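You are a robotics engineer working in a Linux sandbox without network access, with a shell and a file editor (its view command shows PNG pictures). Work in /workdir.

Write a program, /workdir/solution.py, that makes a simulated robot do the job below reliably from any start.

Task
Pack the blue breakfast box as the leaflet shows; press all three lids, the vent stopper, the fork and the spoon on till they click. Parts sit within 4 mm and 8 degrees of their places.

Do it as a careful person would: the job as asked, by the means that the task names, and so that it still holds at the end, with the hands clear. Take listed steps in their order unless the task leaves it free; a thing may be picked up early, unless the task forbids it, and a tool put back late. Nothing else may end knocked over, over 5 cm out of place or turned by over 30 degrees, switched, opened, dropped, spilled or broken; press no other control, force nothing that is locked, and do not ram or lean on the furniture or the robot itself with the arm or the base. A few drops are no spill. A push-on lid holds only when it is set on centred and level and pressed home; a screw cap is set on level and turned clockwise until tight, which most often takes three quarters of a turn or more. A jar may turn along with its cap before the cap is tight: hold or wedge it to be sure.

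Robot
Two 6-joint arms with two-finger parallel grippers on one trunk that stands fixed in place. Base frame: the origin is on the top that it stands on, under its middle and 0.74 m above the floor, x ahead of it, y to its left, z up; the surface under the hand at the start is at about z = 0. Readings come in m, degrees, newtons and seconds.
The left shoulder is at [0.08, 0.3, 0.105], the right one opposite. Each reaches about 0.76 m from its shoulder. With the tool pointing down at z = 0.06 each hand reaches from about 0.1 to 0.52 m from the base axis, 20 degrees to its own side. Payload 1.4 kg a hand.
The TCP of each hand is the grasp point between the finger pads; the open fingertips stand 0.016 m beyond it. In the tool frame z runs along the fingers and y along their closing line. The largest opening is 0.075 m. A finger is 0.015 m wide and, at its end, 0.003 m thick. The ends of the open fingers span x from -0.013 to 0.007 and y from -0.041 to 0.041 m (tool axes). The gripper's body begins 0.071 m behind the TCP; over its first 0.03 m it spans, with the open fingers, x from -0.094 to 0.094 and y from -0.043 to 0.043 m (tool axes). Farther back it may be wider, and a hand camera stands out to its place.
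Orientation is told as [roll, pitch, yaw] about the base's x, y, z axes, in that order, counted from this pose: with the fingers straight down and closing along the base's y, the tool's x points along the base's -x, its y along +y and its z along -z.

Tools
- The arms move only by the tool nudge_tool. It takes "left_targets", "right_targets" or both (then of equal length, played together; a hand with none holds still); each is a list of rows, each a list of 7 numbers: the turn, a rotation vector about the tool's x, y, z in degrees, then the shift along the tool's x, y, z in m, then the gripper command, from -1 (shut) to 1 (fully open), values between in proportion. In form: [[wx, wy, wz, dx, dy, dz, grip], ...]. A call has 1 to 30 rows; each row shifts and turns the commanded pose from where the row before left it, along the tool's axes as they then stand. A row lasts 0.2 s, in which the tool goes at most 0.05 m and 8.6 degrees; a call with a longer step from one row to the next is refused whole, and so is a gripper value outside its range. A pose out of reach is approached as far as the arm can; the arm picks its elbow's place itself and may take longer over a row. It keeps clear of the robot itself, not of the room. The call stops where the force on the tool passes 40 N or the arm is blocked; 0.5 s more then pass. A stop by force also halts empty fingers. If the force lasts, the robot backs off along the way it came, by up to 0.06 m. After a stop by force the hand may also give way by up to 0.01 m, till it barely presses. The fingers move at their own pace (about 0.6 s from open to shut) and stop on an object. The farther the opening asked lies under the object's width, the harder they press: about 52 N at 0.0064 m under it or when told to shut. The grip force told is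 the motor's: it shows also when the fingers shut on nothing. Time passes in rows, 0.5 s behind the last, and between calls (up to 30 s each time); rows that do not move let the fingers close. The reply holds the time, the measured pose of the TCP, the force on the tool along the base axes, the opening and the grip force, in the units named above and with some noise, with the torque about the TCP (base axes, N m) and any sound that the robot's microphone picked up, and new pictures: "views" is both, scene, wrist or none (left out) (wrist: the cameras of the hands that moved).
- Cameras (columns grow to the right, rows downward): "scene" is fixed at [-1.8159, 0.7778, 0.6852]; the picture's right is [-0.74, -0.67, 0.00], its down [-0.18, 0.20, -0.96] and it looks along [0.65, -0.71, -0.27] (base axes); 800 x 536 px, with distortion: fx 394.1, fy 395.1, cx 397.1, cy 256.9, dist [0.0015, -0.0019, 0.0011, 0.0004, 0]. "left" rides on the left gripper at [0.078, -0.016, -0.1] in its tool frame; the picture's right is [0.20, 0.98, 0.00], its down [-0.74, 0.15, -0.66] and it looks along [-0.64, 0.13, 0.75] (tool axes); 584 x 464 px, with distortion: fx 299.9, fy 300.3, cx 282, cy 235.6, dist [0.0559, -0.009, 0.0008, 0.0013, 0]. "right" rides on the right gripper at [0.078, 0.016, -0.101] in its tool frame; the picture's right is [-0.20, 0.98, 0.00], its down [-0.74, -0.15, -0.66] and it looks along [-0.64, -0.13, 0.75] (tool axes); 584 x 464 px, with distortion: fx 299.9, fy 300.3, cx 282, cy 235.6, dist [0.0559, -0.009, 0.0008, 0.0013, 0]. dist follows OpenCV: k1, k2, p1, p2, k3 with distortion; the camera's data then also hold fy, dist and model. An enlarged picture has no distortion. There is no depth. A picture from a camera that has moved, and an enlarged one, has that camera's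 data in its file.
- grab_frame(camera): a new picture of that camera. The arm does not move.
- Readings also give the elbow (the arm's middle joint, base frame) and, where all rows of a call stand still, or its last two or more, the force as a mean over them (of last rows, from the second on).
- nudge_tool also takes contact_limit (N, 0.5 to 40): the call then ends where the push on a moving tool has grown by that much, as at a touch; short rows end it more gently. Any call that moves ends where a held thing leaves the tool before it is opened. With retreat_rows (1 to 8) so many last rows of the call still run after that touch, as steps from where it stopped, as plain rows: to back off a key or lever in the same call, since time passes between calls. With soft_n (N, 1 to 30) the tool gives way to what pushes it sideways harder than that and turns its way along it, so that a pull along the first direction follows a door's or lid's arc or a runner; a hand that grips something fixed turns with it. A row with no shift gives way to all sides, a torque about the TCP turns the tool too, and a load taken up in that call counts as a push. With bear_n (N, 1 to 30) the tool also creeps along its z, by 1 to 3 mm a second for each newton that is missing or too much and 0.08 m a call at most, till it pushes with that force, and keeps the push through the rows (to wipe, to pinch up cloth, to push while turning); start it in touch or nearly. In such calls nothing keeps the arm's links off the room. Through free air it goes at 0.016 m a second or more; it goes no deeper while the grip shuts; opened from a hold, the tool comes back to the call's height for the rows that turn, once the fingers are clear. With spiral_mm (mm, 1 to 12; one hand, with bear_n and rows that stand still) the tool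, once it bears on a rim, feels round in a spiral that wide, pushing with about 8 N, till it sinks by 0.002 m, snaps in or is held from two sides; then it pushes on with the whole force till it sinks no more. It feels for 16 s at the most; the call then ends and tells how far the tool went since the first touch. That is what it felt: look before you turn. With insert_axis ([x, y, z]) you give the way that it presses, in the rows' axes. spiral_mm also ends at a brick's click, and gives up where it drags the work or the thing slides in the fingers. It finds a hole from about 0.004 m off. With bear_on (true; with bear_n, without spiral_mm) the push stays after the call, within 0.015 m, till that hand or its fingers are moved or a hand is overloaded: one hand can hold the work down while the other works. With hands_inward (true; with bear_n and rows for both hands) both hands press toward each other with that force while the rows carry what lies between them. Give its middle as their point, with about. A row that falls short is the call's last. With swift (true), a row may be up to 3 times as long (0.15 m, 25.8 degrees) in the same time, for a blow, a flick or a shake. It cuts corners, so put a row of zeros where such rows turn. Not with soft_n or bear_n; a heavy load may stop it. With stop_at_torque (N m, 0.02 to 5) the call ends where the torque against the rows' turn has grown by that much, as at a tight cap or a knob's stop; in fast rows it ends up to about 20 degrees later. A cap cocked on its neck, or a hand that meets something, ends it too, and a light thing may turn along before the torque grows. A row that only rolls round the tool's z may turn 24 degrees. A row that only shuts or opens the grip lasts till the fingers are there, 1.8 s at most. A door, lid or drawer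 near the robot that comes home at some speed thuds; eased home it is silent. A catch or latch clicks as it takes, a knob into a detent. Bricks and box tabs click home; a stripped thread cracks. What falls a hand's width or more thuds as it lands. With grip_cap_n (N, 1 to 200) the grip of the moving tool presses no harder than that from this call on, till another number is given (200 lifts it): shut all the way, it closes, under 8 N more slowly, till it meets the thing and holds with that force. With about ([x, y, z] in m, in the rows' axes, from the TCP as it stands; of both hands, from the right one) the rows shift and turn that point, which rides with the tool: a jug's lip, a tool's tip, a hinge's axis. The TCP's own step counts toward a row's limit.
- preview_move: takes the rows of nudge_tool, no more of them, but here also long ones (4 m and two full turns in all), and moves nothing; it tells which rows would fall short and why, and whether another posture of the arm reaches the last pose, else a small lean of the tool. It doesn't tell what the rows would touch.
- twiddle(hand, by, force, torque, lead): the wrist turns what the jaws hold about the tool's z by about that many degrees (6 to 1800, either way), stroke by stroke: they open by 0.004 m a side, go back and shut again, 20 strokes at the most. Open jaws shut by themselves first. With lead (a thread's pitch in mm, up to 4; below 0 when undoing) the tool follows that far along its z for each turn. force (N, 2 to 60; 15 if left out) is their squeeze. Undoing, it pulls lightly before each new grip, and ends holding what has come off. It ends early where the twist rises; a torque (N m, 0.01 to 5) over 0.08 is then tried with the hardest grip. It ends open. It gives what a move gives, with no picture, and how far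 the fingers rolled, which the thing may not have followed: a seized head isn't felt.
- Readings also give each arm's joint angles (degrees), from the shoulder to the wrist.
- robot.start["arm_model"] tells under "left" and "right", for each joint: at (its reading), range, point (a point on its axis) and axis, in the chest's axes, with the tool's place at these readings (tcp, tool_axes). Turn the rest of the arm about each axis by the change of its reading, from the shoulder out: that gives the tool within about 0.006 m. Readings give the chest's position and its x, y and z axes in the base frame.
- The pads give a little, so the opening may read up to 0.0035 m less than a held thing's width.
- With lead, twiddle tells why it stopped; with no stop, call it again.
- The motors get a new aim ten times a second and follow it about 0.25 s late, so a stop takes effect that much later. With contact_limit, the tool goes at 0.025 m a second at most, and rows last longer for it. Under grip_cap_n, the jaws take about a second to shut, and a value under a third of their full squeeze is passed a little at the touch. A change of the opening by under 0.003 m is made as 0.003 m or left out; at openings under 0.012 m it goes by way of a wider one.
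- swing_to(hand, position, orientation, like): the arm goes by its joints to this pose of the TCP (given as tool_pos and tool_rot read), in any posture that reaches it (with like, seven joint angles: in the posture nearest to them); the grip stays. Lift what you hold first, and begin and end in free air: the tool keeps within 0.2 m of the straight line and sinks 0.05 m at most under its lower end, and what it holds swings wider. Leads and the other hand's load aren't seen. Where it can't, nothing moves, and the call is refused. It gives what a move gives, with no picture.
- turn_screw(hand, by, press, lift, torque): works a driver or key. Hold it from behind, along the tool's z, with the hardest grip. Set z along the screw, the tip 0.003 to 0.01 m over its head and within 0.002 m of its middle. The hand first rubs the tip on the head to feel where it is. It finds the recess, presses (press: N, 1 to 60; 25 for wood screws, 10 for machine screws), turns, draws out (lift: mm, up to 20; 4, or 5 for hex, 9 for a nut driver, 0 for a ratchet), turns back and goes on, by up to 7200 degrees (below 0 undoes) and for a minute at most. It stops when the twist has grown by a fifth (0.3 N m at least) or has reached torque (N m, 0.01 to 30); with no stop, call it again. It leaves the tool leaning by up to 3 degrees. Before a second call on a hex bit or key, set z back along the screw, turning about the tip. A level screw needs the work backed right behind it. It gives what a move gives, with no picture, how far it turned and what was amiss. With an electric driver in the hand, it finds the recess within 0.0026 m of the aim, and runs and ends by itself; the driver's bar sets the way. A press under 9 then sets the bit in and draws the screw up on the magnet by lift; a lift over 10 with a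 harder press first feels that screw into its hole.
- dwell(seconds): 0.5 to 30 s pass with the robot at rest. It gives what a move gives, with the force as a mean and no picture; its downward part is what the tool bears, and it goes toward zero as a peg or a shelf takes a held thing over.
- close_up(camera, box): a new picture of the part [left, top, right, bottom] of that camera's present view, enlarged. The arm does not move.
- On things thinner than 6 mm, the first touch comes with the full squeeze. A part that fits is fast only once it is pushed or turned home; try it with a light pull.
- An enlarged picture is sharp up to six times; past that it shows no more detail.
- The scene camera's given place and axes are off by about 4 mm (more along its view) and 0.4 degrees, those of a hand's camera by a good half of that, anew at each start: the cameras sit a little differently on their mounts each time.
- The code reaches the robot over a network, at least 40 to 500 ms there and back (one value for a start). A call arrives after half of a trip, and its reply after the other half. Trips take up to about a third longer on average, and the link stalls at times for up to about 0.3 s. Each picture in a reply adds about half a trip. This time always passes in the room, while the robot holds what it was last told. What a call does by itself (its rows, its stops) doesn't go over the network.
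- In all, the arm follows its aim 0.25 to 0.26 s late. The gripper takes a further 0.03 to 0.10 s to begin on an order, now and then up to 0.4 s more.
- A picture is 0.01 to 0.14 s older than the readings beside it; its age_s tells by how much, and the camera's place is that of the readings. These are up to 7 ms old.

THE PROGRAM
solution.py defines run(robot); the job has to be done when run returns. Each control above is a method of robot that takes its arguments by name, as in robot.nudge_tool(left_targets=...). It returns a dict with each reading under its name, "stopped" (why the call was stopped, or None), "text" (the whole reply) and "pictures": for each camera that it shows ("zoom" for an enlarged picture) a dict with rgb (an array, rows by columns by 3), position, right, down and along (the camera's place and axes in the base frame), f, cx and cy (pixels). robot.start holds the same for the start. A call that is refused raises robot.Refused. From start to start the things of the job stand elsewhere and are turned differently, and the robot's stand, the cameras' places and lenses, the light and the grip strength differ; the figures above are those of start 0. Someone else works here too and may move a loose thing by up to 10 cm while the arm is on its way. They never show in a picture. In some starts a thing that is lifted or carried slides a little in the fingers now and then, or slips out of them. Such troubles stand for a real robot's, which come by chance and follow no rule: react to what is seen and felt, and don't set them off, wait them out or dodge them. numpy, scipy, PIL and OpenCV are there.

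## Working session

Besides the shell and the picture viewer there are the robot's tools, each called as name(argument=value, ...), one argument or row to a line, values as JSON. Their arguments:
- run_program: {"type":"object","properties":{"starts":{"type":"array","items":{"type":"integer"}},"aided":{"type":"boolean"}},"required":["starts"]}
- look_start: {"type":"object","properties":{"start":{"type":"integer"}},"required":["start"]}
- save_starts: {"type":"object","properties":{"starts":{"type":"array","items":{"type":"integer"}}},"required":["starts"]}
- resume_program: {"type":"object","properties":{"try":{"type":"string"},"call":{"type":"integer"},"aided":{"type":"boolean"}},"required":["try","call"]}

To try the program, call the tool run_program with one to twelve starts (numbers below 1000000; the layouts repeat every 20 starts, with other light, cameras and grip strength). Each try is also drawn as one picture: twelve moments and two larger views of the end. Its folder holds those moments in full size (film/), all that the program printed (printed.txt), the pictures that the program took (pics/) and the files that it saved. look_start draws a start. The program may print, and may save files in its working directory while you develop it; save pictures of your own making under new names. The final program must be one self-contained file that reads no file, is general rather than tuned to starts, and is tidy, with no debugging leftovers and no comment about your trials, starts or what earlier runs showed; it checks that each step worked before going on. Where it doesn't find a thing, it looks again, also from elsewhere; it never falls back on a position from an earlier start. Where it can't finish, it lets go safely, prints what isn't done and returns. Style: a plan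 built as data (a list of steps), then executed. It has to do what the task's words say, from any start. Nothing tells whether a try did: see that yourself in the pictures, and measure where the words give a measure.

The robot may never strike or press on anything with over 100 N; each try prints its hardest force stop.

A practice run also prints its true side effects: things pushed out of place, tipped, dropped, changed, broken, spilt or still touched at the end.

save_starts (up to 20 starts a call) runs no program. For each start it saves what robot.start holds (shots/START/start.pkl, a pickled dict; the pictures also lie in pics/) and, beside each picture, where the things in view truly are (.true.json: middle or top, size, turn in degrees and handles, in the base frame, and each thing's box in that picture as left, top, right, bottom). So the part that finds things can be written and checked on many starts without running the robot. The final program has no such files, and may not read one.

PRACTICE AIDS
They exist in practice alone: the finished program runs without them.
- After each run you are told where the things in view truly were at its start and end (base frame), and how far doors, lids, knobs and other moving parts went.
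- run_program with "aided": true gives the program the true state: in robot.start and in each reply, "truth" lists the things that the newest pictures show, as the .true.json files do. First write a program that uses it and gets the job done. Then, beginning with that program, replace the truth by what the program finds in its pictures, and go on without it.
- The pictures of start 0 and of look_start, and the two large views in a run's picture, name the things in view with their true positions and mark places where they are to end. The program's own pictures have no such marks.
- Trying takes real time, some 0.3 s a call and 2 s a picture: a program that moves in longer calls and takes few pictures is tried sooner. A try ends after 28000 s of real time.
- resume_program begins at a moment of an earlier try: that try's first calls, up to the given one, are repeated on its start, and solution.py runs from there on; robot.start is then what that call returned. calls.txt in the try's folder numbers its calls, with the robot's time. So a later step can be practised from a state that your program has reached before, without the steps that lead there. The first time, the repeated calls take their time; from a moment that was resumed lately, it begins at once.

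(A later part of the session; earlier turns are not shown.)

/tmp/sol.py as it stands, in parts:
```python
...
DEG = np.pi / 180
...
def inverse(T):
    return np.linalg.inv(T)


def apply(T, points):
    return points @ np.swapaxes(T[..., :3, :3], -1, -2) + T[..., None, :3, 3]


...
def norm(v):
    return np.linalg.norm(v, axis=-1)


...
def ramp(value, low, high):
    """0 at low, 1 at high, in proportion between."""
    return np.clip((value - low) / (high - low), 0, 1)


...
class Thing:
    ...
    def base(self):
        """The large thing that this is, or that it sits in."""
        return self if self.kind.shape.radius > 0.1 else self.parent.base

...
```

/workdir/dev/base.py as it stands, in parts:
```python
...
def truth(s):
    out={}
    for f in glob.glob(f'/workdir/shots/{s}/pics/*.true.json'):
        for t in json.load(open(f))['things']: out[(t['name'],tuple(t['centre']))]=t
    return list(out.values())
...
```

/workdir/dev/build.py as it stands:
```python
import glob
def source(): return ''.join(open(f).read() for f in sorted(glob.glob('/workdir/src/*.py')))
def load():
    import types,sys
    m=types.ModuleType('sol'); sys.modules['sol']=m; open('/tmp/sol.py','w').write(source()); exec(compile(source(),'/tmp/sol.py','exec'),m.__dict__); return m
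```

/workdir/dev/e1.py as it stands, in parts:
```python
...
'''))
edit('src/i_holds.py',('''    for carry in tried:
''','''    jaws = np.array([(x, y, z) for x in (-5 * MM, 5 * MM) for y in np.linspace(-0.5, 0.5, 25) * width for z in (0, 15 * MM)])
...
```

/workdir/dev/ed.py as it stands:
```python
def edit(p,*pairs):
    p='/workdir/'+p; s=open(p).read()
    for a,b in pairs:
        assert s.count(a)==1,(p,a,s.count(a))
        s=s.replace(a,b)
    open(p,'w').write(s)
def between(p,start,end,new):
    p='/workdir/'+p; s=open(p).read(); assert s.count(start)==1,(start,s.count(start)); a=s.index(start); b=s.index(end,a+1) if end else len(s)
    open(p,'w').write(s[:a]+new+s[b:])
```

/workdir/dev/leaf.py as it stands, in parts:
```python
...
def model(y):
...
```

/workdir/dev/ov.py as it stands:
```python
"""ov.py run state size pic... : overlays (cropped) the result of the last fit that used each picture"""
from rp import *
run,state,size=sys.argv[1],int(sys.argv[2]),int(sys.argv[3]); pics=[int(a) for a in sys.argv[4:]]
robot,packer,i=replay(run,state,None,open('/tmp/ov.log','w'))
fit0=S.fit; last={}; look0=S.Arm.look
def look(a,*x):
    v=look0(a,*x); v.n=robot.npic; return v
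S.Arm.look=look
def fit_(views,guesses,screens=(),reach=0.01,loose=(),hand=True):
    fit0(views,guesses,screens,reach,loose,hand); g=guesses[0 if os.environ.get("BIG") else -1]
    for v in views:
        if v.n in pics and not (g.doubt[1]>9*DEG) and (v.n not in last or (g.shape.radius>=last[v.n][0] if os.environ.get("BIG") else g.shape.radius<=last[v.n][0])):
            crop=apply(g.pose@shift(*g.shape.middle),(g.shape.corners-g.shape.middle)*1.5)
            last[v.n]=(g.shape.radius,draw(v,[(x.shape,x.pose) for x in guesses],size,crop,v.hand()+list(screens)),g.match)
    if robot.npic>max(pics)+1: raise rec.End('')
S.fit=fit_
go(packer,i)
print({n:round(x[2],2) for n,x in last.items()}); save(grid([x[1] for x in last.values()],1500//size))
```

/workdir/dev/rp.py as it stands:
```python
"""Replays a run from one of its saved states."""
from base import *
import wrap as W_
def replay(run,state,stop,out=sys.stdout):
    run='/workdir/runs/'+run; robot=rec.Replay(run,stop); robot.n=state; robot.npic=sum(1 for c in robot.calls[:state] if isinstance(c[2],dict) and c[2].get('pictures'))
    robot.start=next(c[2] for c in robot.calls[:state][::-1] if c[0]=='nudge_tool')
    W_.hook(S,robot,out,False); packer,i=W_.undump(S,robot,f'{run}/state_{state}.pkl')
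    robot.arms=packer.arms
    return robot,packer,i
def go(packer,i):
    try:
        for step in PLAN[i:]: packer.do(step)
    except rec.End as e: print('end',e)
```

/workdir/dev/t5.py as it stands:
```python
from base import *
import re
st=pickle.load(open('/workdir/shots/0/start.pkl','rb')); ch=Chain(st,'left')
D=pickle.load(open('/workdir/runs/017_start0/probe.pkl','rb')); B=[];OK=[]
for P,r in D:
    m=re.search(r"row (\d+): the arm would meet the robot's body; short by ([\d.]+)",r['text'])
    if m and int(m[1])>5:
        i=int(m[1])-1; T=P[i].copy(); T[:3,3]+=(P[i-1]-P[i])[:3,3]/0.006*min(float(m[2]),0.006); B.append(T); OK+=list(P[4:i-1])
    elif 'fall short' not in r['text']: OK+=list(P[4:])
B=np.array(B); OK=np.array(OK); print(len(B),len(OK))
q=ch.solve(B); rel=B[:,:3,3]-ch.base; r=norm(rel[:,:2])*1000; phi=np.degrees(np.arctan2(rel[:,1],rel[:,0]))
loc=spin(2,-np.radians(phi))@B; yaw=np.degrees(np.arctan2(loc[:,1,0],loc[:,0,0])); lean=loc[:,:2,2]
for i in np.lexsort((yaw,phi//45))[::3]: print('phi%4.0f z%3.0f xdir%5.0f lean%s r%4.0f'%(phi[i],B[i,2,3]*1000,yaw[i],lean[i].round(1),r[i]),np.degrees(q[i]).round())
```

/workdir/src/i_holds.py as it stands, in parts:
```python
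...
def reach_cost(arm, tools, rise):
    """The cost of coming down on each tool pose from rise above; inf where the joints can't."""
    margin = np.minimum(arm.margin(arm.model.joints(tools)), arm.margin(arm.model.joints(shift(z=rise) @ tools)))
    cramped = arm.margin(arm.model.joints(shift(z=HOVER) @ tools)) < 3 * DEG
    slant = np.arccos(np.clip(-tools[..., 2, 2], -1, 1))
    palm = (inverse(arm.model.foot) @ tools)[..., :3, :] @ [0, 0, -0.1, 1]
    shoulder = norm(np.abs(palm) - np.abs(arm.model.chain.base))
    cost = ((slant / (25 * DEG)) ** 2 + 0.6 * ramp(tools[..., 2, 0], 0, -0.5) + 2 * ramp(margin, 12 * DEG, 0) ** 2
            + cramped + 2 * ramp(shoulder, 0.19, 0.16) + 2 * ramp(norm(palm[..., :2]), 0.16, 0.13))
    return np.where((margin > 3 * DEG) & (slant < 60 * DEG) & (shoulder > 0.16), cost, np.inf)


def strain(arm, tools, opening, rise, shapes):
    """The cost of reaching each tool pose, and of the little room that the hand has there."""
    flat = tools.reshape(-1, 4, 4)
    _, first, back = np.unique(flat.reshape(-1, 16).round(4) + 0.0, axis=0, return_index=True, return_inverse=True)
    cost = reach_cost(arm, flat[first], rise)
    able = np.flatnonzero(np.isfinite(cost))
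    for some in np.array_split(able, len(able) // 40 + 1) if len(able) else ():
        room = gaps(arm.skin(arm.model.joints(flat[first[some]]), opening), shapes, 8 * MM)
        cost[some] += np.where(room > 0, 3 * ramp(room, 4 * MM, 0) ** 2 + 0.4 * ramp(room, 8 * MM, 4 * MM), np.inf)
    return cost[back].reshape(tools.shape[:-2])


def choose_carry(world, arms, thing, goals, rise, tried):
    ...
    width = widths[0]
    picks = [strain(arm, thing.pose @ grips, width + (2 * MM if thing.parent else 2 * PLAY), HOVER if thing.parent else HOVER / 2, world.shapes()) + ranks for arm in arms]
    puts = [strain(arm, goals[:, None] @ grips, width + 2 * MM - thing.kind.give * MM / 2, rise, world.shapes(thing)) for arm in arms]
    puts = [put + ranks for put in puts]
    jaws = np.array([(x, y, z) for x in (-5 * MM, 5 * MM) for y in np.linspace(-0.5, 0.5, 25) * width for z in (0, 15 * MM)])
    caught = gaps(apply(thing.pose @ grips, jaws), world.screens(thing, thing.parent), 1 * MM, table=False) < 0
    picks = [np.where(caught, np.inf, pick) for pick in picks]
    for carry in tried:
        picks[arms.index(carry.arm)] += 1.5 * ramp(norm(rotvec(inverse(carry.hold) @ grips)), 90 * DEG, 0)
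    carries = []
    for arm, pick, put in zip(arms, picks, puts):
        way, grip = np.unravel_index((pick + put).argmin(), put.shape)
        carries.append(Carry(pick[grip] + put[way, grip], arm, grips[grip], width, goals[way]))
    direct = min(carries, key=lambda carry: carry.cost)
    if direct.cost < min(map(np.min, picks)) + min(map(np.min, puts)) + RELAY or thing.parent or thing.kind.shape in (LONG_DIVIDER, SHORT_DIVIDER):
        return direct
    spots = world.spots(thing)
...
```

```bash
cd /workdir; cat >> dev/t5.py <<'EOF'
print('----')
def f(x,T):
    n=(len(x)-2)//3; c=np.c_[x[:n],np.zeros(n),x[n:2*n]]; p=apply(T,c)-[*ch.base[:2],0]
    d=np.hypot(norm(p[...,:2]),np.maximum(p[...,2]-x[-1],0))-x[2*n:3*n]
    return d.min(1)
rng=np.random.default_rng(0)
for n in (1,2,3):
    best=None
    for k in range(25):
        x0=np.r_[rng.uniform(-.08,.08,n),rng.uniform(-.15,0,n),rng.uniform(.07,.14,n),0,0.1]
        r=least_squares(lambda x:np.r_[f(x,B),np.minimum(f(x,OK[::5]),0)],x0,loss='soft_l1',f_scale=0.003)
        if best is None or r.cost<best.cost: best=r
    e=f(best.x,B)*1000; print(n,(best.x*1000).round(),np.percentile(e,[0,5,25,50,75,90,95,100]).round(),'ok',np.percentile(f(best.x,OK)*1000,[0,1,5]).round())
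for i in np.argsort(-e)[:14]: print('e%3.0f phi%4.0f z%3.0f xdir%5.0f lean%s r%4.0f'%(e[i],phi[i],B[i,2,3]*1000,yaw[i],lean[i].round(1),norm(rel[i,:2])*1000),np.degrees(q[i]).round())
EOF
./py t5.py | sed -n '/----/,$p'
```

```text
----
1 [-23. -68. 144.   0.  75.] [-29. -17.  -5.   1.  13.  30.  42. 102.] ok [-25. -10.   3.]
2 [131. -30. -76. -58.  56. 139.   3.  81.] [-20. -11.  -4.   0.  10.  22.  30. 103.] ok [-22.  -5.   4.]
3 [134. 113. -30. -81. -15. -58.  54.  32. 139.  36.  79.] [-20. -10.  -4.   0.   8.  22.  30. 103.] ok [-21.  -5.   4.]
e103 phi -73 z 93 xdir  102 lean[-0.1  0.5] r 220 [-99.   8. 114.  77. -23.  48.]
e 45 phi -71 z 54 xdir  143 lean[-0.3  0.2] r 142 [-86.   0. 128.  71.  -7.  21.]
e 44 phi -67 z 73 xdir  138 lean[-0.3  0.2] r 140 [-84.  -2. 126.  75.  -8.  23.]
e 41 phi -56 z 50 xdir  155 lean[-0.5  0.2] r 130 [-68.  10. 125.  75.  -6.  11.]
e 36 phi -80 z 59 xdir  120 lean[ 0. -0.] r 154 [-93. -19. 135.  64.   0.  48.]
e 36 phi  25 z 33 xdir  149 lean[ 0.3 -0.2] r 172 [ 28. -29. 147.  45.  11.  33.]
e 35 phi  34 z 25 xdir  146 lean[-0.1  0.1] r 140 [ 22.  -6. 137.  59.  -4.  22.]
e 35 phi -46 z 54 xdir   65 lean[0.2 0.5] r 190 [-85. -13. 143.  57. -29.  75.]
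e 34 phi -50 z 28 xdir   70 lean[0.2 0.5] r 184 [-89.  -7. 146.  52. -28.  69.]
e 32 phi -90 z 39 xdir -132 lean[-0.1 -0.1] r 142 [-74. -10. 136.  62.   5. -32.]
e 31 phi -77 z 58 xdir  108 lean[ 0. -0.] r 154 [-91. -21. 137.  64.   0.  58.]
e 30 phi -10 z 39 xdir  145 lean[-0.1  0.1] r 134 [-22.  -9. 136.  63.  -4.  23.]
e 29 phi -88 z 50 xdir  -96 lean[0. 0.] r 160 [-73. -21. 139.  62.  -0. -69.]
e 27 phi -79 z 68 xdir  -92 lean[-0.  -0.3] r 154 [-48. -13. 135.  69.  16. -54.]
```

```bash
cd /workdir; ./py - <<'EOF'
from ed import *
between('src/i_holds.py','    palm = (inverse','def strain','''    palm = (inverse(arm.model.foot) @ tools)[..., :3, :] @ [-0.023, 0, -0.068, 1]
    shoulder = np.hypot(norm(np.abs(palm[..., :2]) - np.abs(arm.model.chain.base[:2])), (palm[..., 2] - 0.075).clip(0))
    cost = ((slant / (25 * DEG)) ** 2 + 0.6 * ramp(tools[..., 2, 0], 0, -0.5) + 2 * ramp(margin, 12 * DEG, 0) ** 2
            + cramped + 4 * ramp(shoulder, 0.18, 0.135) ** 2 + 2 * ramp(norm(palm[..., :2]), 0.16, 0.13))
    return np.where((margin > 3 * DEG) & (slant < 60 * DEG) & (shoulder > 0.125), cost, np.inf)


''')
edit('src/i_holds.py',("+= 1.5 * ramp(norm","+= 2.5 * ramp(norm"))
EOF
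(./py t4.py 0 1 2 3 4 5 6 7 8 9 > /tmp/a.txt &  ./py t4.py 10 11 12 13 14 15 16 17 18 19 > /tmp/b.txt; wait); cat /tmp/a.txt /tmp/b.txt; ./py - <<'EOF'
from base import *
for s in range(20): print(s,[(t['name'][:9],t['tilt'],round(t['centre'][2]*1000)) for t in truth(s) if t['tilt']>2])
EOF
```

```text
0 l2.1 r2.0 l3.0 r2.4 l2.2 ? l2.2 r2.4 r1.3 ? r1.7 r1.7
1 l1.6 ? l2.1 linf l3.3 l2.1 l1.4 l3.6 r1.3 ? r1.7 r3.1
2 l2.3 r2.6 l3.4 r3.6 l3.3 ? l1.9 r2.5 r1.3 ? r2.2 r1.7
3 l1.6 l1.7 l4.4 linf l4.3 l2.2 l1.4 l1.8 r1.3 ? r5.6 r1.7
4 l1.6 ? ? l2.3 ? l1.6 l1.4 l1.5 r2.4 r1.4 ? ?
5 l2.8 r2.2 l3.4 l3.7R l4.4R ? l2.5 l3.2 r1.3 ? r3.3 r1.7
6 l0.9 l0.8 l1.6 l2.2 l1.1 l1.3 l5.6 l1.6 r6.2R ? l0.9 l0.9
7 l1.5 l1.3 l2.1 l2.3 l3.1 l2.1 l1.4 l1.4 r1.3 r1.3 r1.7 r3.1
8 l2.8 r1.6 l3.4 l3.7R r1.1 l3.7R l2.2 l2.7 r0.6 ? r1.5 r1.7
9 l4.7 r1.3 l3.1R r2.2 l3.5R l3.7R l2.9 l2.8 r0.6 r1.3 r0.9 r1.7
10 l1.9 l2.6 l2.5 l4.0R r1.9 ? l1.5 l2.4 r1.3 ? r1.7 r3.1
11 l2.8 r2.2 l3.4 r2.2 r2.3 l3.7R l2.5 l3.3 r1.3 ? r1.9 r1.7
12 l1.5 ? l2.1 l2.8 l2.7 l2.1 l1.4 l2.5 r2.7 r1.5 r3.1 l4.5
13 l1.2 l0.9 l1.6 l2.2 l1.1 l1.4 l2.5 l1.6 r5.7R l1.3 l1.7 l1.7
14 l1.5 l1.3 l2.6 l2.3 l1.8 l2.1 l1.4 l1.4 r13.1R ? r5.1 r1.7
15 l1.5 ? l1.8 l2.2 l3.6 l2.1 l2.5 l1.4 r2.7 ? r3.1 r4.0R
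16 l2.8 r1.8 l3.4 r2.2 l3.3 ? l2.5 l3.5 r0.6 ? r1.0 r1.7
17 l2.2 r1.7 l4.0R l5.5R l3.9 ? l1.7 r2.0 r0.6 r1.3 r4.9 r1.7
18 l2.8 r2.6 ? r2.8 l3.5 l3.7R l2.6 l4.7 r1.3 ? r1.7 r1.7
19 l3.1 r1.3 l3.6 l3.7R l3.7 l3.7R l1.9 l2.5 r0.6 r1.3 r0.9 r1.7
0 [('toasted s', 12, 24)]Traceback (most recent call last):
  File "<stdin>", line 2, in <module>
KeyError: 'tilt'
```

run_program(
  starts=[6,7,8,9,10,11,12,13],
  aided=true,
)

```text
start 6: the program ran to its end; ended at 489 s after 302 calls; force stops 0; side effects: lunch sandwich1 broken; picture: runs/018_start6/film.png
truly, at the start (base frame, m): blue breakfast box middle [0.286, 0.203, 0.028], turned -90.0 degrees; long divider middle [0.354, 0.378, 0.033], turned -90.0 degrees; short divider middle [0.209, 0.38, 0.033], turned 0.0 degrees; green dip pot middle [0.101, 0.532, 0.018], turned 6.0 degrees; red dip pot middle [0.184, 0.545, 0.028], turned -90.0 degrees; toasted sandwich middle [0.461, 0.559, 0.023], turned 127.0 degrees; toasted sandwich middle [0.358, 0.567, 0.026], turned -105.0 degrees; green pot lid middle [0.264, 0.46, 0.015], turned -90.0 degrees; red pot lid middle [0.397, 0.431, 0.015], turned -2.0 degrees; box lid middle [0.391, -0.117, 0.026], turned 167.0 degrees; orange fork middle [0.172, -0.039, 0.023], turned -93.0 degrees; orange spoon middle [0.231, -0.042, 0.023], turned -93.0 degrees; napkin middle [0.276, -0.37, 0.024], its own corners [[0.283, -0.385, 0.001], [0.339, -0.451, 0.005], [0.352, -0.379, 0.031], [0.157, -0.283, 0.003]], 23% lying open; grey packing board middle [0.294, 0.485, 0.013], turned -90.0 degrees; black packing board middle [0.279, -0.091, 0.009], turned -93.0 degrees
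truly, at the end (base frame, m): blue breakfast box middle [0.286, 0.204, 0.028], turned -90.0 degrees; long divider middle [0.286, 0.182, 0.027], turned -89.0 degrees; short divider middle [0.286, 0.147, 0.027], turned -90.0 degrees; green dip pot middle [0.317, 0.146, 0.022], turned 23.0 degrees; red dip pot middle [0.255, 0.146, 0.022], turned 117.0 degrees; toasted sandwich middle [0.463, 0.559, 0.023], turned 127.0 degrees; toasted sandwich middle [0.358, 0.567, 0.026], turned -105.0 degrees; green pot lid middle [0.317, 0.146, 0.037], turned -30.0 degrees; red pot lid middle [0.255, 0.146, 0.037], turned -107.0 degrees; box lid middle [0.391, -0.117, 0.026], turned 167.0 degrees; orange fork middle [0.172, -0.039, 0.023], turned -93.0 degrees; orange spoon middle [0.231, -0.042, 0.023], turned -93.0 degrees; grey packing board middle [0.294, 0.485, 0.013], turned -90.0 degrees; napkin middle [0.276, -0.37, 0.024], its own corners [[0.283, -0.385, 0.001], [0.339, -0.451, 0.005], [0.352, -0.379, 0.031], [0.157, -0.283, 0.003]], 23% lying open; leaflet middle [0.558, 0.196, 0.133], turned -90.0 degrees
not done: first sandwich

start 7: the program ran to its end; ended at 724 s after 414 calls; force stops 0; side effects: none; picture: runs/018_start7/film.png
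truly, at the start (base frame, m): blue breakfast box middle [0.305, 0.029, 0.028], turned -91.0 degrees; long divider middle [0.404, 0.228, 0.033], turned -90.0 degrees; short divider middle [0.259, 0.23, 0.033], turned 0.0 degrees; green dip pot middle [0.436, 0.117, 0.018], turned 69.0 degrees; red dip pot middle [0.234, 0.395, 0.028], turned -90.0 degrees; toasted sandwich middle [0.404, 0.295, 0.026], turned -135.0 degrees; toasted sandwich middle [0.344, 0.469, 0.026], turned -10.0 degrees; green pot lid middle [0.314, 0.31, 0.015], turned -90.0 degrees; red pot lid middle [0.039, 0.113, 0.005], turned -37.0 degrees; box lid middle [0.404, -0.225, 0.026], turned -90.0 degrees; orange vent stopper middle [0.165, -0.153, 0.009], turned 146.0 degrees; orange fork middle [0.234, -0.209, 0.023], turned -90.0 degrees; orange spoon middle [0.294, -0.208, 0.023], turned -90.0 degrees; grey packing board middle [0.344, 0.335, 0.013], turned -90.0 degrees; black packing board middle [0.344, -0.255, 0.009], turned -90.0 degrees; napkin middle [0.326, -0.52, 0.024], its own corners [[0.333, -0.535, 0.001], [0.389, -0.601, 0.005], [0.402, -0.529, 0.031], [0.207, -0.433, 0.003]], 23% lying open
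truly, at the end (base frame, m): blue breakfast box middle [0.307, 0.029, 0.028], turned -91.0 degrees; long divider middle [0.306, 0.007, 0.027], turned -91.0 degrees; green dip pot middle [0.335, -0.029, 0.022], turned 81.0 degrees; toasted sandwich middle [0.335, 0.067, 0.02], turned 89.0 degrees; toasted sandwich middle [0.28, 0.066, 0.02], turned -90.0 degrees; box lid middle [0.307, 0.029, 0.064], turned -91.0 degrees; orange vent stopper middle [0.305, -0.045, 0.063], turned 35.0 degrees; orange fork middle [0.264, 0.031, 0.068], turned -91.0 degrees; orange spoon middle [0.35, 0.029, 0.068], turned -91.0 degrees; napkin middle [0.326, -0.52, 0.024], its own corners [[0.333, -0.535, 0.001], [0.389, -0.601, 0.005], [0.402, -0.529, 0.031], [0.207, -0.433, 0.003]], 23% lying open; grey packing board middle [0.344, 0.335, 0.013], turned -90.0 degrees; black packing board middle [0.344, -0.255, 0.009], turned -90.0 degrees

start 8: the program ran to its end; ended at 849 s after 452 calls; force stops 0; side effects: none; picture: runs/018_start8/film.png
truly, at the start (base frame, m): blue breakfast box middle [0.301, -0.072, 0.028], turned -95.0 degrees; long divider middle [0.404, 0.128, 0.033], turned -90.0 degrees; short divider middle [0.259, 0.13, 0.033], turned 0.0 degrees; green dip pot middle [0.385, 0.397, 0.024], turned 157.0 degrees; red dip pot middle [0.234, 0.295, 0.028], turned -90.0 degrees; toasted sandwich middle [0.22, 0.391, 0.025], turned 165.0 degrees; toasted sandwich middle [0.493, 0.198, 0.026], turned 165.0 degrees; green pot lid middle [0.314, 0.21, 0.015], turned -90.0 degrees; red pot lid middle [0.189, 0.091, 0.011], turned 85.0 degrees; box lid middle [0.384, -0.321, 0.026], turned -91.0 degrees; orange fork middle [0.214, -0.303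, 0.023], turned -91.0 degrees; orange spoon middle [0.274, -0.304, 0.023], turned -91.0 degrees; grey packing board middle [0.344, 0.235, 0.013], turned -90.0 degrees; black packing board middle [0.324, -0.351, 0.009], turned -91.0 degrees; leaflet middle [0.596, -0.06, 0.133], turned -90.0 degrees; napkin middle [0.326, -0.62, 0.024], its own corners [[0.333, -0.635, 0.001], [0.389, -0.701, 0.005], [0.402, -0.629, 0.031], [0.207, -0.533, 0.003]], 23% lying open
truly, at the end (base frame, m): blue breakfast box middle [0.306, -0.073, 0.028], turned -95.0 degrees; long divider middle [0.303, -0.095, 0.027], turned -95.0 degrees; green dip pot middle [0.329, -0.134, 0.022], turned 47.0 degrees; toasted sandwich middle [0.279, -0.034, 0.02], turned 85.0 degrees; box lid middle [0.306, -0.073, 0.064], turned -95.0 degrees; orange vent stopper middle [0.299, -0.147, 0.063], turned -17.0 degrees; orange fork middle [0.263, -0.069, 0.068], turned -95.0 degrees; orange spoon middle [0.349, -0.077, 0.068], turned -95.0 degrees; napkin middle [0.326, -0.62, 0.024], its own corners [[0.333, -0.635, 0.001], [0.389, -0.701, 0.005], [0.402, -0.629, 0.031], [0.207, -0.533, 0.003]], 23% lying open; black packing board middle [0.324, -0.351, 0.009], turned -91.0 degrees; grey packing board middle [0.344, 0.235, 0.013], turned -90.0 degrees

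start 9: the program ran to its end; ended at 511 s after 240 calls; force stops 0; side effects: none; picture: runs/018_start9/film.png
truly, at the start (base frame, m): blue breakfast box middle [0.334, -0.075, 0.028], turned -84.0 degrees; long divider middle [0.404, 0.128, 0.033], turned -90.0 degrees; short divider middle [0.259, 0.13, 0.033], turned 0.0 degrees; green dip pot middle [0.31, 0.072, 0.024], turned 130.0 degrees; red dip pot middle [0.234, 0.295, 0.028], turned -90.0 degrees; toasted sandwich middle [0.139, 0.161, 0.016], turned 44.0 degrees; toasted sandwich middle [0.342, 0.306, 0.026], turned -93.0 degrees; green pot lid middle [0.314, 0.21, 0.015], turned -90.0 degrees; red pot lid middle [0.416, 0.279, 0.015], turned -73.0 degrees; box lid middle [0.404, -0.325, 0.026], turned -90.0 degrees; orange vent stopper middle [0.244, -0.443, 0.019], turned -112.0 degrees; orange fork middle [0.234, -0.309, 0.023], turned -90.0 degrees; orange spoon middle [0.294, -0.308, 0.023], turned -90.0 degrees; grey packing board middle [0.344, 0.235, 0.013], turned -90.0 degrees; black packing board middle [0.344, -0.355, 0.009], turned -90.0 degrees; leaflet middle [0.612, -0.042, 0.133], turned -88.0 degrees
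truly, at the end (base frame, m): blue breakfast box middle [0.333, -0.077, 0.028], turned -84.0 degrees; long divider middle [0.336, -0.098, 0.027], turned -84.0 degrees; short divider middle [0.34, -0.134, 0.027], turned -84.0 degrees; green dip pot middle [0.371, -0.131, 0.022], turned 13.0 degrees; toasted sandwich middle [0.139, 0.161, 0.016], turned 44.0 degrees; toasted sandwich middle [0.342, 0.306, 0.026], turned -93.0 degrees; green pot lid middle [0.18, 0.0, 0.005], turned -74.0 degrees; red pot lid middle [0.309, -0.138, 0.037], turned -7.0 degrees; box lid middle [0.404, -0.325, 0.026], turned -90.0 degrees; orange vent stopper middle [0.244, -0.443, 0.019], turned -112.0 degrees; orange fork middle [0.234, -0.309, 0.023], turned -90.0 degrees; orange spoon middle [0.294, -0.308, 0.023], turned -90.0 degrees; black packing board middle [0.344, -0.355, 0.009], turned -90.0 degrees; grey packing board middle [0.344, 0.235, 0.013], turned -90.0 degrees
not done: green pot lid

start 10: the program ran to its end; ended at 823 s after 491 calls; force stops 0; side effects: none; picture: runs/018_start10/film.png
truly, at the start (base frame, m): blue breakfast box middle [0.333, -0.009, 0.028], turned -91.0 degrees; long divider middle [0.404, 0.178, 0.033], turned -90.0 degrees; short divider middle [0.259, 0.18, 0.033], turned 0.0 degrees; green dip pot middle [0.175, 0.222, 0.023], turned -60.0 degrees; red dip pot middle [0.234, 0.345, 0.028], turned -90.0 degrees; toasted sandwich middle [0.48, 0.363, 0.026], turned -103.0 degrees; toasted sandwich middle [0.34, 0.355, 0.026], turned -24.0 degrees; red pot lid middle [0.196, 0.132, 0.011], turned 121.0 degrees; box lid middle [0.392, -0.255, 0.026], turned -94.0 degrees; orange fork middle [0.224, -0.228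, 0.023], turned -94.0 degrees; orange spoon middle [0.284, -0.232, 0.023], turned -94.0 degrees; grey packing board middle [0.344, 0.285, 0.013], turned -90.0 degrees; black packing board middle [0.331, -0.281, 0.009], turned -94.0 degrees; napkin middle [0.326, -0.57, 0.024], its own corners [[0.333, -0.585, 0.001], [0.389, -0.651, 0.005], [0.402, -0.579, 0.031], [0.207, -0.483, 0.003]], 23% lying open; leaflet middle [0.602, 0.003, 0.133], turned -89.0 degrees
truly, at the end (base frame, m): blue breakfast box middle [0.333, -0.01, 0.028], turned -91.0 degrees; long divider middle [0.332, -0.032, 0.027], turned -91.0 degrees; toasted sandwich middle [0.306, 0.028, 0.02], turned -91.0 degrees; toasted sandwich middle [0.358, 0.027, 0.02], turned -90.0 degrees; box lid middle [0.333, -0.01, 0.064], turned -91.0 degrees; orange vent stopper middle [0.332, -0.084, 0.063], turned -159.0 degrees; orange fork middle [0.29, -0.009, 0.068], turned -91.0 degrees; orange spoon middle [0.376, -0.009, 0.068], turned -91.0 degrees; napkin middle [0.326, -0.57, 0.024], its own corners [[0.333, -0.585, 0.001], [0.389, -0.651, 0.005], [0.402, -0.579, 0.031], [0.207, -0.483, 0.003]], 23% lying open; black packing board middle [0.331, -0.281, 0.009], turned -94.0 degrees; grey packing board middle [0.344, 0.285, 0.013], turned -90.0 degrees

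start 11: the program ran to its end; ended at 842 s after 452 calls; force stops 0; side effects: none; picture: runs/018_start11/film.png
truly, at the start (base frame, m): blue breakfast box middle [0.343, -0.059, 0.028], turned -98.0 degrees; long divider middle [0.404, 0.128, 0.033], turned -90.0 degrees; short divider middle [0.259, 0.13, 0.033], turned 0.0 degrees; green dip pot middle [0.165, 0.127, 0.018], turned -106.0 degrees; red dip pot middle [0.234, 0.295, 0.028], turned -90.0 degrees; toasted sandwich middle [0.278, 0.374, 0.026], turned -165.0 degrees; toasted sandwich middle [0.475, 0.237, 0.026], turned -1.0 degrees; green pot lid middle [0.314, 0.21, 0.015], turned -90.0 degrees; red pot lid middle [0.115, -0.054, 0.005], turned -138.0 degrees; box lid middle [0.394, -0.329, 0.026], turned -93.0 degrees; orange fork middle [0.225, -0.305, 0.023], turned -93.0 degrees; orange spoon middle [0.285, -0.307, 0.023], turned -93.0 degrees; grey packing board middle [0.344, 0.235, 0.013], turned -90.0 degrees; black packing board middle [0.332, -0.356, 0.009], turned -93.0 degrees; leaflet middle [0.609, -0.047, 0.133], turned -90.0 degrees; napkin middle [0.326, -0.62, 0.024], its own corners [[0.333, -0.635, 0.001], [0.389, -0.701, 0.005], [0.402, -0.629, 0.031], [0.207, -0.533, 0.003]], 23% lying open
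truly, at the end (base frame, m): blue breakfast box middle [0.344, -0.058, 0.028], turned -98.0 degrees; long divider middle [0.341, -0.08, 0.027], turned -98.0 degrees; toasted sandwich middle [0.373, -0.024, 0.02], turned 82.0 degrees; toasted sandwich middle [0.323, -0.018, 0.02], turned -98.0 degrees; box lid middle [0.344, -0.058, 0.064], turned -98.0 degrees; orange vent stopper middle [0.334, -0.131, 0.063], turned 30.0 degrees; orange fork middle [0.302, -0.051, 0.068], turned -98.0 degrees; orange spoon middle [0.387, -0.063, 0.068], turned -98.0 degrees; napkin middle [0.326, -0.62, 0.024], its own corners [[0.333, -0.635, 0.001], [0.389, -0.701, 0.005], [0.402, -0.629, 0.031], [0.207, -0.533, 0.003]], 23% lying open; black packing board middle [0.332, -0.356, 0.009], turned -93.0 degrees; grey packing board middle [0.344, 0.235, 0.013], turned -90.0 degrees

start 12: the program ran to its end; ended at 780 s after 443 calls; force stops 0; side effects: none; picture: runs/018_start12/film.png
truly, at the start (base frame, m): blue breakfast box middle [0.346, 0.05, 0.028], turned -88.0 degrees; long divider middle [0.404, 0.228, 0.033], turned -90.0 degrees; green dip pot middle [0.217, 0.309, 0.028], turned -3.0 degrees; red dip pot middle [0.234, 0.395, 0.028], turned -90.0 degrees; toasted sandwich middle [0.349, 0.49, 0.025], turned 141.0 degrees; toasted sandwich middle [0.483, 0.318, 0.026], turned 20.0 degrees; green pot lid middle [0.314, 0.31, 0.015], turned -90.0 degrees; red pot lid middle [0.015, 0.131, 0.005], turned 134.0 degrees; box lid middle [0.391, -0.204, 0.026], turned -90.0 degrees; orange vent stopper middle [0.331, -0.343, 0.019], turned -141.0 degrees; orange fork middle [0.22, -0.189, 0.023], turned -90.0 degrees; orange spoon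 middle [0.28, -0.188, 0.023], turned -90.0 degrees; grey packing board middle [0.344, 0.335, 0.013], turned -90.0 degrees; black packing board middle [0.331, -0.235, 0.009], turned -90.0 degrees; napkin middle [0.326, -0.52, 0.024], its own corners [[0.333, -0.535, 0.001], [0.389, -0.601, 0.005], [0.402, -0.529, 0.031], [0.207, -0.433, 0.003]], 23% lying open; leaflet middle [0.613, 0.026, 0.133], turned -92.0 degrees
truly, at the end (base frame, m): blue breakfast box middle [0.344, 0.049, 0.028], turned -88.0 degrees; long divider middle [0.344, 0.026, 0.027], turned -88.0 degrees; toasted sandwich middle [0.315, 0.085, 0.02], turned -88.0 degrees; toasted sandwich middle [0.369, 0.089, 0.02], turned -87.0 degrees; green pot lid middle [0.377, -0.008, 0.037], turned -11.0 degrees; box lid middle [0.344, 0.049, 0.064], turned -88.0 degrees; orange vent stopper middle [0.347, -0.025, 0.063], turned -35.0 degrees; orange fork middle [0.301, 0.047, 0.068], turned -88.0 degrees; orange spoon middle [0.387, 0.051, 0.068], turned -87.0 degrees; napkin middle [0.326, -0.52, 0.024], its own corners [[0.333, -0.535, 0.001], [0.389, -0.601, 0.005], [0.402, -0.529, 0.031], [0.207, -0.433, 0.003]], 23% lying open; grey packing board middle [0.344, 0.335, 0.013], turned -90.0 degrees; black packing board middle [0.331, -0.235, 0.009], turned -90.0 degrees

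start 13: the program ran to its end; ended at 728 s after 438 calls; force stops 0; side effects: none; picture: runs/018_start13/film.png
truly, at the start (base frame, m): blue breakfast box middle [0.344, 0.14, 0.028], turned -90.0 degrees; long divider middle [0.404, 0.328, 0.033], turned -90.0 degrees; short divider middle [0.259, 0.33, 0.033], turned 0.0 degrees; green dip pot middle [0.452, 0.211, 0.018], turned -44.0 degrees; red dip pot middle [0.234, 0.495, 0.028], turned -90.0 degrees; toasted sandwich middle [0.456, 0.479, 0.026], turned 20.0 degrees; toasted sandwich middle [0.202, 0.235, 0.016], turned 86.0 degrees; green pot lid middle [0.314, 0.41, 0.015], turned -90.0 degrees; red pot lid middle [0.483, 0.4, 0.015], turned 87.0 degrees; box lid middle [0.439, -0.186, 0.026], turned -89.0 degrees; orange vent stopper middle [0.212, 0.031, 0.009], turned -47.0 degrees; orange fork middle [0.234, -0.109, 0.023], turned -90.0 degrees; orange spoon middle [0.294, -0.108, 0.023], turned -90.0 degrees; napkin middle [0.326, -0.42, 0.024], its own corners [[0.333, -0.435, 0.001], [0.389, -0.501, 0.005], [0.402, -0.429, 0.031], [0.207, -0.333, 0.003]], 23% lying open; grey packing board middle [0.344, 0.435, 0.013], turned -90.0 degrees; black packing board middle [0.344, -0.155, 0.009], turned -90.0 degrees
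truly, at the end (base frame, m): blue breakfast box middle [0.344, 0.139, 0.028], turned -91.0 degrees; long divider middle [0.343, 0.117, 0.027], turned -91.0 degrees; green dip pot middle [0.372, 0.081, 0.022], turned -118.0 degrees; toasted sandwich middle [0.318, 0.178, 0.02], turned -91.0 degrees; green pot lid middle [0.372, 0.081, 0.037], turned 150.0 degrees; red pot lid middle [0.312, 0.082, 0.037], turned 12.0 degrees; box lid middle [0.344, 0.139, 0.064], turned -91.0 degrees; orange vent stopper middle [0.343, 0.065, 0.063], turned -91.0 degrees; orange fork middle [0.301, 0.141, 0.068], turned -91.0 degrees; orange spoon middle [0.387, 0.139, 0.068], turned -91.0 degrees; napkin middle [0.326, -0.42, 0.024], its own corners [[0.333, -0.435, 0.001], [0.389, -0.501, 0.005], [0.402, -0.429, 0.031], [0.207, -0.333, 0.003]], 23% lying open; grey packing board middle [0.344, 0.435, 0.013], turned -90.0 degrees
```

```bash
cd /workdir; for s in 7 8 10 11 12 13; do echo == $s; ./lg 018_start$s | awk '/STEP/{st=$3" "$4} /setback|found|Error|robot.s body/{print st": "$0}' | cut -c1-130; done; for s in 6 9; do echo == $s; ./lg 018_start$s | grep -E 'STEP|carry|setback|found|find|Error' | tail -n 22 | cut -c1-150; done; ./lg 018_start6 222 245 200
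```

```text
== 7
== 8
green pot: #193/62 setback the green pot lid is not where it was
green pot: #197/64 found [243.2 246.4 13.5] 12.6
== 10
red pot: #169/56 setback the red pot lid is not where it was
red pot: #180/60 found [119.6 121.7 -0 ] 2.78e-05
stopper :  .387 r n2 cont=15 [136.5 -175.7 43.9] F [0 -1 2] w30.6 g0 {'right hand out of reach, approached as far as the arm can':
stopper : #389/122 setback the fingers did not get round the stopper
== 11
== 12
== 13
red pot: #101/36 setback the hand is empty
red pot: #105/38 found [263.7 462.3 10.2] 0.0019
== 6
#264/89 carry first sandwich left 2.86 False 9.55
#267/90 setback the first sandwich is not where it was
#267/90 find first sandwich
#271/92 found [481.7 560.2 9 ] 11.1
#271/92 carry first sandwich left 2.8 False 11.1
#274/93 setback the first sandwich is not where it was
#274/93 find first sandwich
#278/95 found [481.7 560 8.5] 10.6
#278/95 carry first sandwich left 2.81 False 10.6
#281/96 setback the first sandwich is not where it was
#281/96 find first sandwich
#285/98 found [482.2 560.9 3.9] 9.71
#285/98 carry first sandwich left 2.94 False 9.71
#288/99 setback the first sandwich is not where it was
#288/99 find first sandwich
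#292/101 found [482.5 559.7 6.5] 10.5
#292/101 carry first sandwich left 2.74 False 10.5
#295/102 setback the first sandwich is not where it was
#295/102 find first sandwich
#299/104 found [481.9 560.3 7.4] 10.1
#299/104 carry first sandwich left 2.87 False 10.1
#302/105 setback the first sandwich is not where it was
== 9
#240/69 carry green pot lid right 1.46 False 0.000545
#240/69 setback a pose is out of reach
#240/69 carry green pot lid right 1.46 False 0.000545
#240/69 setback a pose is out of reach
#240/69 carry green pot lid right 2.31 False 0.000545
#240/69 setback a pose is out of reach
#240/69 carry green pot lid right 3.07 False 0.000545
#240/69 setback a pose is out of reach
#240/69 carry green pot lid right 3.54 False 0.000545
#240/69 setback a pose is out of reach
#240/69 carry green pot lid left 3.85 True 0.000545
#240/69 setback a pose is out of reach
#240/69 carry green pot lid left 3.85 True 0.000545
#240/69 setback a pose is out of reach
#240/69 carry green pot lid right 4.79 False 0.000545
#240/69 setback a pose is out of reach
#240/69 carry green pot lid left 4.65 True 0.000545
#240/69 setback a pose is out of reach
#240/69 carry green pot lid right 5.21 False 0.000545
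#240/69 setback a pose is out of reach
#240/69 carry green pot lid right 5.71 False 10
#240/69 setback a pose is out of reach
 .222 l n5 cont=15 [463.8 549.1 41.3] F [-5 -5 -1] w55.9 g0 
#222/72 down -0.99 [-0.2 0.1 -0.1 -0.7 0.8 0.9]
 .223 l n1 grip=6 [464.6 549.3 41.2] F [-0 0 0] w39.1 g3 
 .224 l n1 grip=6 [465.8 549.5 42.7] F [-1 0 -0] w37.6 g1 row 1 (left hand): the held thing left the tool; the commanded pose is 
#225/72 setback the hand is empty
#225/72 find first sandwich
 .226 l n12 [380.9 591.1 155.1] F [-3 -6 -2] w74.5 g0 
 .228 l n9 [430.2 521.2 194.4] F [-1 0 -2] w74.5 g0 
#229/74 found [481.4 559.5 9.1] 10.7
#229/74 carry first sandwich left 2.87 False 10.7
 .230 l n5 [463.6 546.5 105 ] F [-8 -5 -4] w74.5 g0 
#231/75 sight first sandwich [-4.4 0.8 0 0.4 -0.5 -0.3] m0.19 s264
 .232 l n1 [463.7 546.1 106.1] F [-6 -4 -2] w74.5 g0 
#232/75 setback the first sandwich is not where it was
#232/75 find first sandwich
 .233 l n9 [381.3 590.7 154.1] F [2 5 1] w74.5 g0 
 .235 l n8 [430.3 519.8 196 ] F [6 4 5] w74.5 g0 
#236/77 found [481.7 560 8 ] 10.7
#236/77 carry first sandwich left 2.82 False 10.7
 .237 l n5 [462.7 547.2 103.1] F [-1 -1 1] w74.5 g0 
#238/78 sight first sandwich [-4.7 1.6 -0.1 0.3 -1.2 -0.2] m0.19 s265
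 .239 l n1 [463.8 547.5 104.1] F [-4 -2 -1] w74.5 g0 
#239/78 setback the first sandwich is not where it was
#239/78 find first sandwich
 .240 l n9 [380.4 590.3 153.8] F [2 6 2] w74.5 g0 
 .242 l n8 [429.7 521.1 194.4] F [0 0 -2] w74.5 g0 
#243/80 found [481.4 560.2 9.2] 10.7
#243/80 carry first sandwich left 2.85 False 10.7
 .244 l n5 [463.7 547.4 105.4] F [-8 -4 -3] w74.5 g0 
#245/81 sight first sandwich [-4.6 1.2 -0.2 0.7 -1.5 -0.4] m0.19 s264
```

```bash
cd /workdir; ./lg 018_start6 208 224 200;  ./lg 018_start9 222 240 220 | head -n 24; ./lg 018_start13 95 106 200; ./lg 018_start10 165 181 160; ./py ov.py 018_start6 $(ls runs/018_start6/state_* | sed 's/.*state_//; s/.pkl//' | sort -n | tail -1) 480 71 72 73 74 75
```

```text
 .208 l n2 [316.7 151.8 52.9] F [3 -0 18] w46.7 g51 
#208/69 press 20 [0.2 0.1 -0.1 0.7 -0.2 1.7]
 .209 l n2 [317.6 152.9 52 ] F [2 -1 19] w46.7 g51 {'heard': 'snap'}
#209/69 press 25 [0.3 0 -0.4 -0.2 0.9 2.6]
 .210 l n2 [316.9 152.5 53.2] F [3 -2 8] w46.7 g52 
#210/69 pressed True [1.1 0 -0.5 1.2 0.7 -0.4]
 .211 l n1 [316.8 152.9 52.4] F [0 -0 2] w54 g0 
 .212 l n3 [317.6 153.4 83.8] F [0 0 -2] w54 g0 
 .214 r n19 [171.2 -530.2 216.6] F [1 -3 2] w74.9 g0 
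 .215 l n12 [328.7 180.1 136.4] F [2 2 -1] w74.9 g0 
#216/70 sight box [-0.1 0.1 0 -1.8 0.2 0.4] m1.00 s486
#216/70 sight green pot lid [0 0 0 1.5 0.5 0.8] m1.00 s301
#216/70 seated [0 0 0 0.9 0.3 0.9] est(57 30.7 38 0) true(58 31 37 0 t0)
#216/70 STEP first sandwich
#216/70 carry first sandwich left 9.72 True 7.33
 .217 l n13 [461.6 548.6 102.1] F [-2 -1 -1] w74.9 g0 
#218/71 sight first sandwich [1.4 -1.5 -0.2 0.5 -0.2 0.3] m0.62 s281
 .219 l n4 [465.6 549 67.9] F [6 4 2] w55.9 g0 
#220/72 sight first sandwich [-0.1 1 0 0.3 0.5 0] m0.63 s280
 .221 l n1 cont=15 [466 548.4 65.2] F [-0 1 2] w55.9 g0 
 .222 l n5 cont=15 [463.8 549.1 41.3] F [-5 -5 -1] w55.9 g0 
#222/72 down -0.99 [-0.2 0.1 -0.1 -0.7 0.8 0.9]
 .223 l n1 grip=6 [464.6 549.3 41.2] F [-0 0 0] w39.1 g3 
 .224 l n1 grip=6 [465.8 549.5 42.7] F [-1 0 -0] w37.6 g1 row 1 (left hand): the held thing left the tool; the commanded pose is 
 .222 r n16 [167.5 -532.5 216.1] F [-0 3 -2] w74.9 g0 
 .224 l n19 [319.2 206.1 95.9] F [-3 1 -1] w74.9 g0 
#225/66 sight green pot lid [0 0 -0.1 0.1 -2.3 0.2] m0.94 s249
 .226 l n6 [316.3 203.8 52.1] F [0 -0 -0] w56.9 g0 
#227/67 sight green pot lid [0 0.1 -0.3 0.4 -0.1 -0.6] m0.96 s235
 .228 l n2 cont=15 [316.3 202.2 44.1] F [-0 0 1] w56.9 g0 
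 .229 l n2 cont=15 [317.3 202.9 34 ] F [0 -1 1] w56.9 g0 
#229/67 down -0.147 [0.1 0.1 0 0.4 0.4 0.1]
 .230 l n1 grip=200 [317.6 202.7 34.2] F [0 -1 -0] w47.1 g50 
 .231 l n1 grip=200 [317.6 202.7 34.1] F [0 0 0] w47.1 g50 
 .232 l n5 [316.5 201.8 92.4] F [-1 1 -2] w47.1 g50 
 .233 l n30 [177.9 -14 72.5] F [-2 5 -2] w47.1 g50 
#234/67 setback the hand is empty
#234/67 find green pot lid
 .235 l n27 [168.7 532.9 218.1] F [1 3 1] w0 g30 
 .236 r n27 [71.8 -132.5 322 ] F [2 -0 2] w74.9 g0 
 .239 r n34 [140.6 -195.6 303.3] F [1 1 -0] w74.9 g0 
#240/69 found [176 -3.9 -0.1] 0.000545
#240/69 carry green pot lid right 1.46 False 0.000545
#240/69 setback a pose is out of reach
#240/69 carry green pot lid right 1.46 False 0.000545
#240/69 setback a pose is out of reach
#240/69 carry green pot lid right 2.31 False 0.000545
#240/69 setback a pose is out of reach
#95/36 sight red pot [0 0 -0.4 0.4 -0.1 -0.6] m0.88 s156
 .96 l n2 cont=15 [233.4 509.1 69.6] F [-0 0 1] w54 g0 
 .97 l n4 cont=15 [232.6 507.8 52.6] F [-0 -0 1] w54 g0 
#97/36 down -0.305 [0.2 -0.2 0.1 0.6 1.1 0.3]
 .98 l n1 grip=10 [232.4 507.9 51.8] F [-0 0 -1] w40.3 g7 
 .99 l n1 grip=10 [232.4 507.9 51.8] F [-0 0 1] w40.3 g7 
 .100 l n6 [232.6 508.6 111.3] F [-1 -1 -3] w40.3 g7 
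#101/36 setback the hand is empty
#101/36 find red pot
 .102 l n5 [273.3 446.3 201.9] F [1 -1 -1] w74.8 g0 
 .104 l n15 [244.4 399.3 218.3] F [2 -0 3] w74.8 g0 
#105/38 found [263.7 462.3 10.2] 0.0019
#105/38 carry red pot left 1.59 False 0.0019
 .106 l n22 [267.2 469.8 113.8] F [3 3 1] w74.8 g0 
 .165 r n41 [184.3 141.4 94.8] F [-1 -6 -2] w75 g0 
#166/55 sight red pot lid [0.3 -0.1 -0.3 -0.8 0.1 0] m0.91 s248
 .167 r n5 [183 142.5 56.9] F [-0 -0 1] w59.9 g0 
#168/56 sight red pot lid [-0.2 0.2 0 0.2 -1.6 0] m0.00 s232
 .169 r n6 [183.6 141.7 115.9] F [1 0 -2] w59.9 g0 
#169/56 setback the red pot lid is not where it was
#169/56 find red pot lid
 .171 r n29 [168.8 -532.6 217 ] F [1 -1 1] w59.9 g0 
 .173 l n19 [394.1 475.8 188.3] F [-6 1 -3] w75 g0 
 .175 l n10 [194.9 451.6 198.8] F [2 -1 1] w75 g0 
 .177 l n8 [272.1 330.4 167.1] F [-0 1 0] w75 g0 
 .179 l n11 [210.3 176.3 222.9] F [3 1 -2] w75 g0 
#180/60 found [119.6 121.7 -0 ] 2.78e-05
#180/60 carry red pot lid right 1.35 False 2.78e-05
 .181 l n30 [166.4 534.6 218 ] F [-1 -3 -3] w75 g0 
end 
{71: np.float64(0.62), 72: np.float64(0.63), 73: np.float64(0.34), 74: np.float64(0.34), 75: np.float64(0.2)}
```

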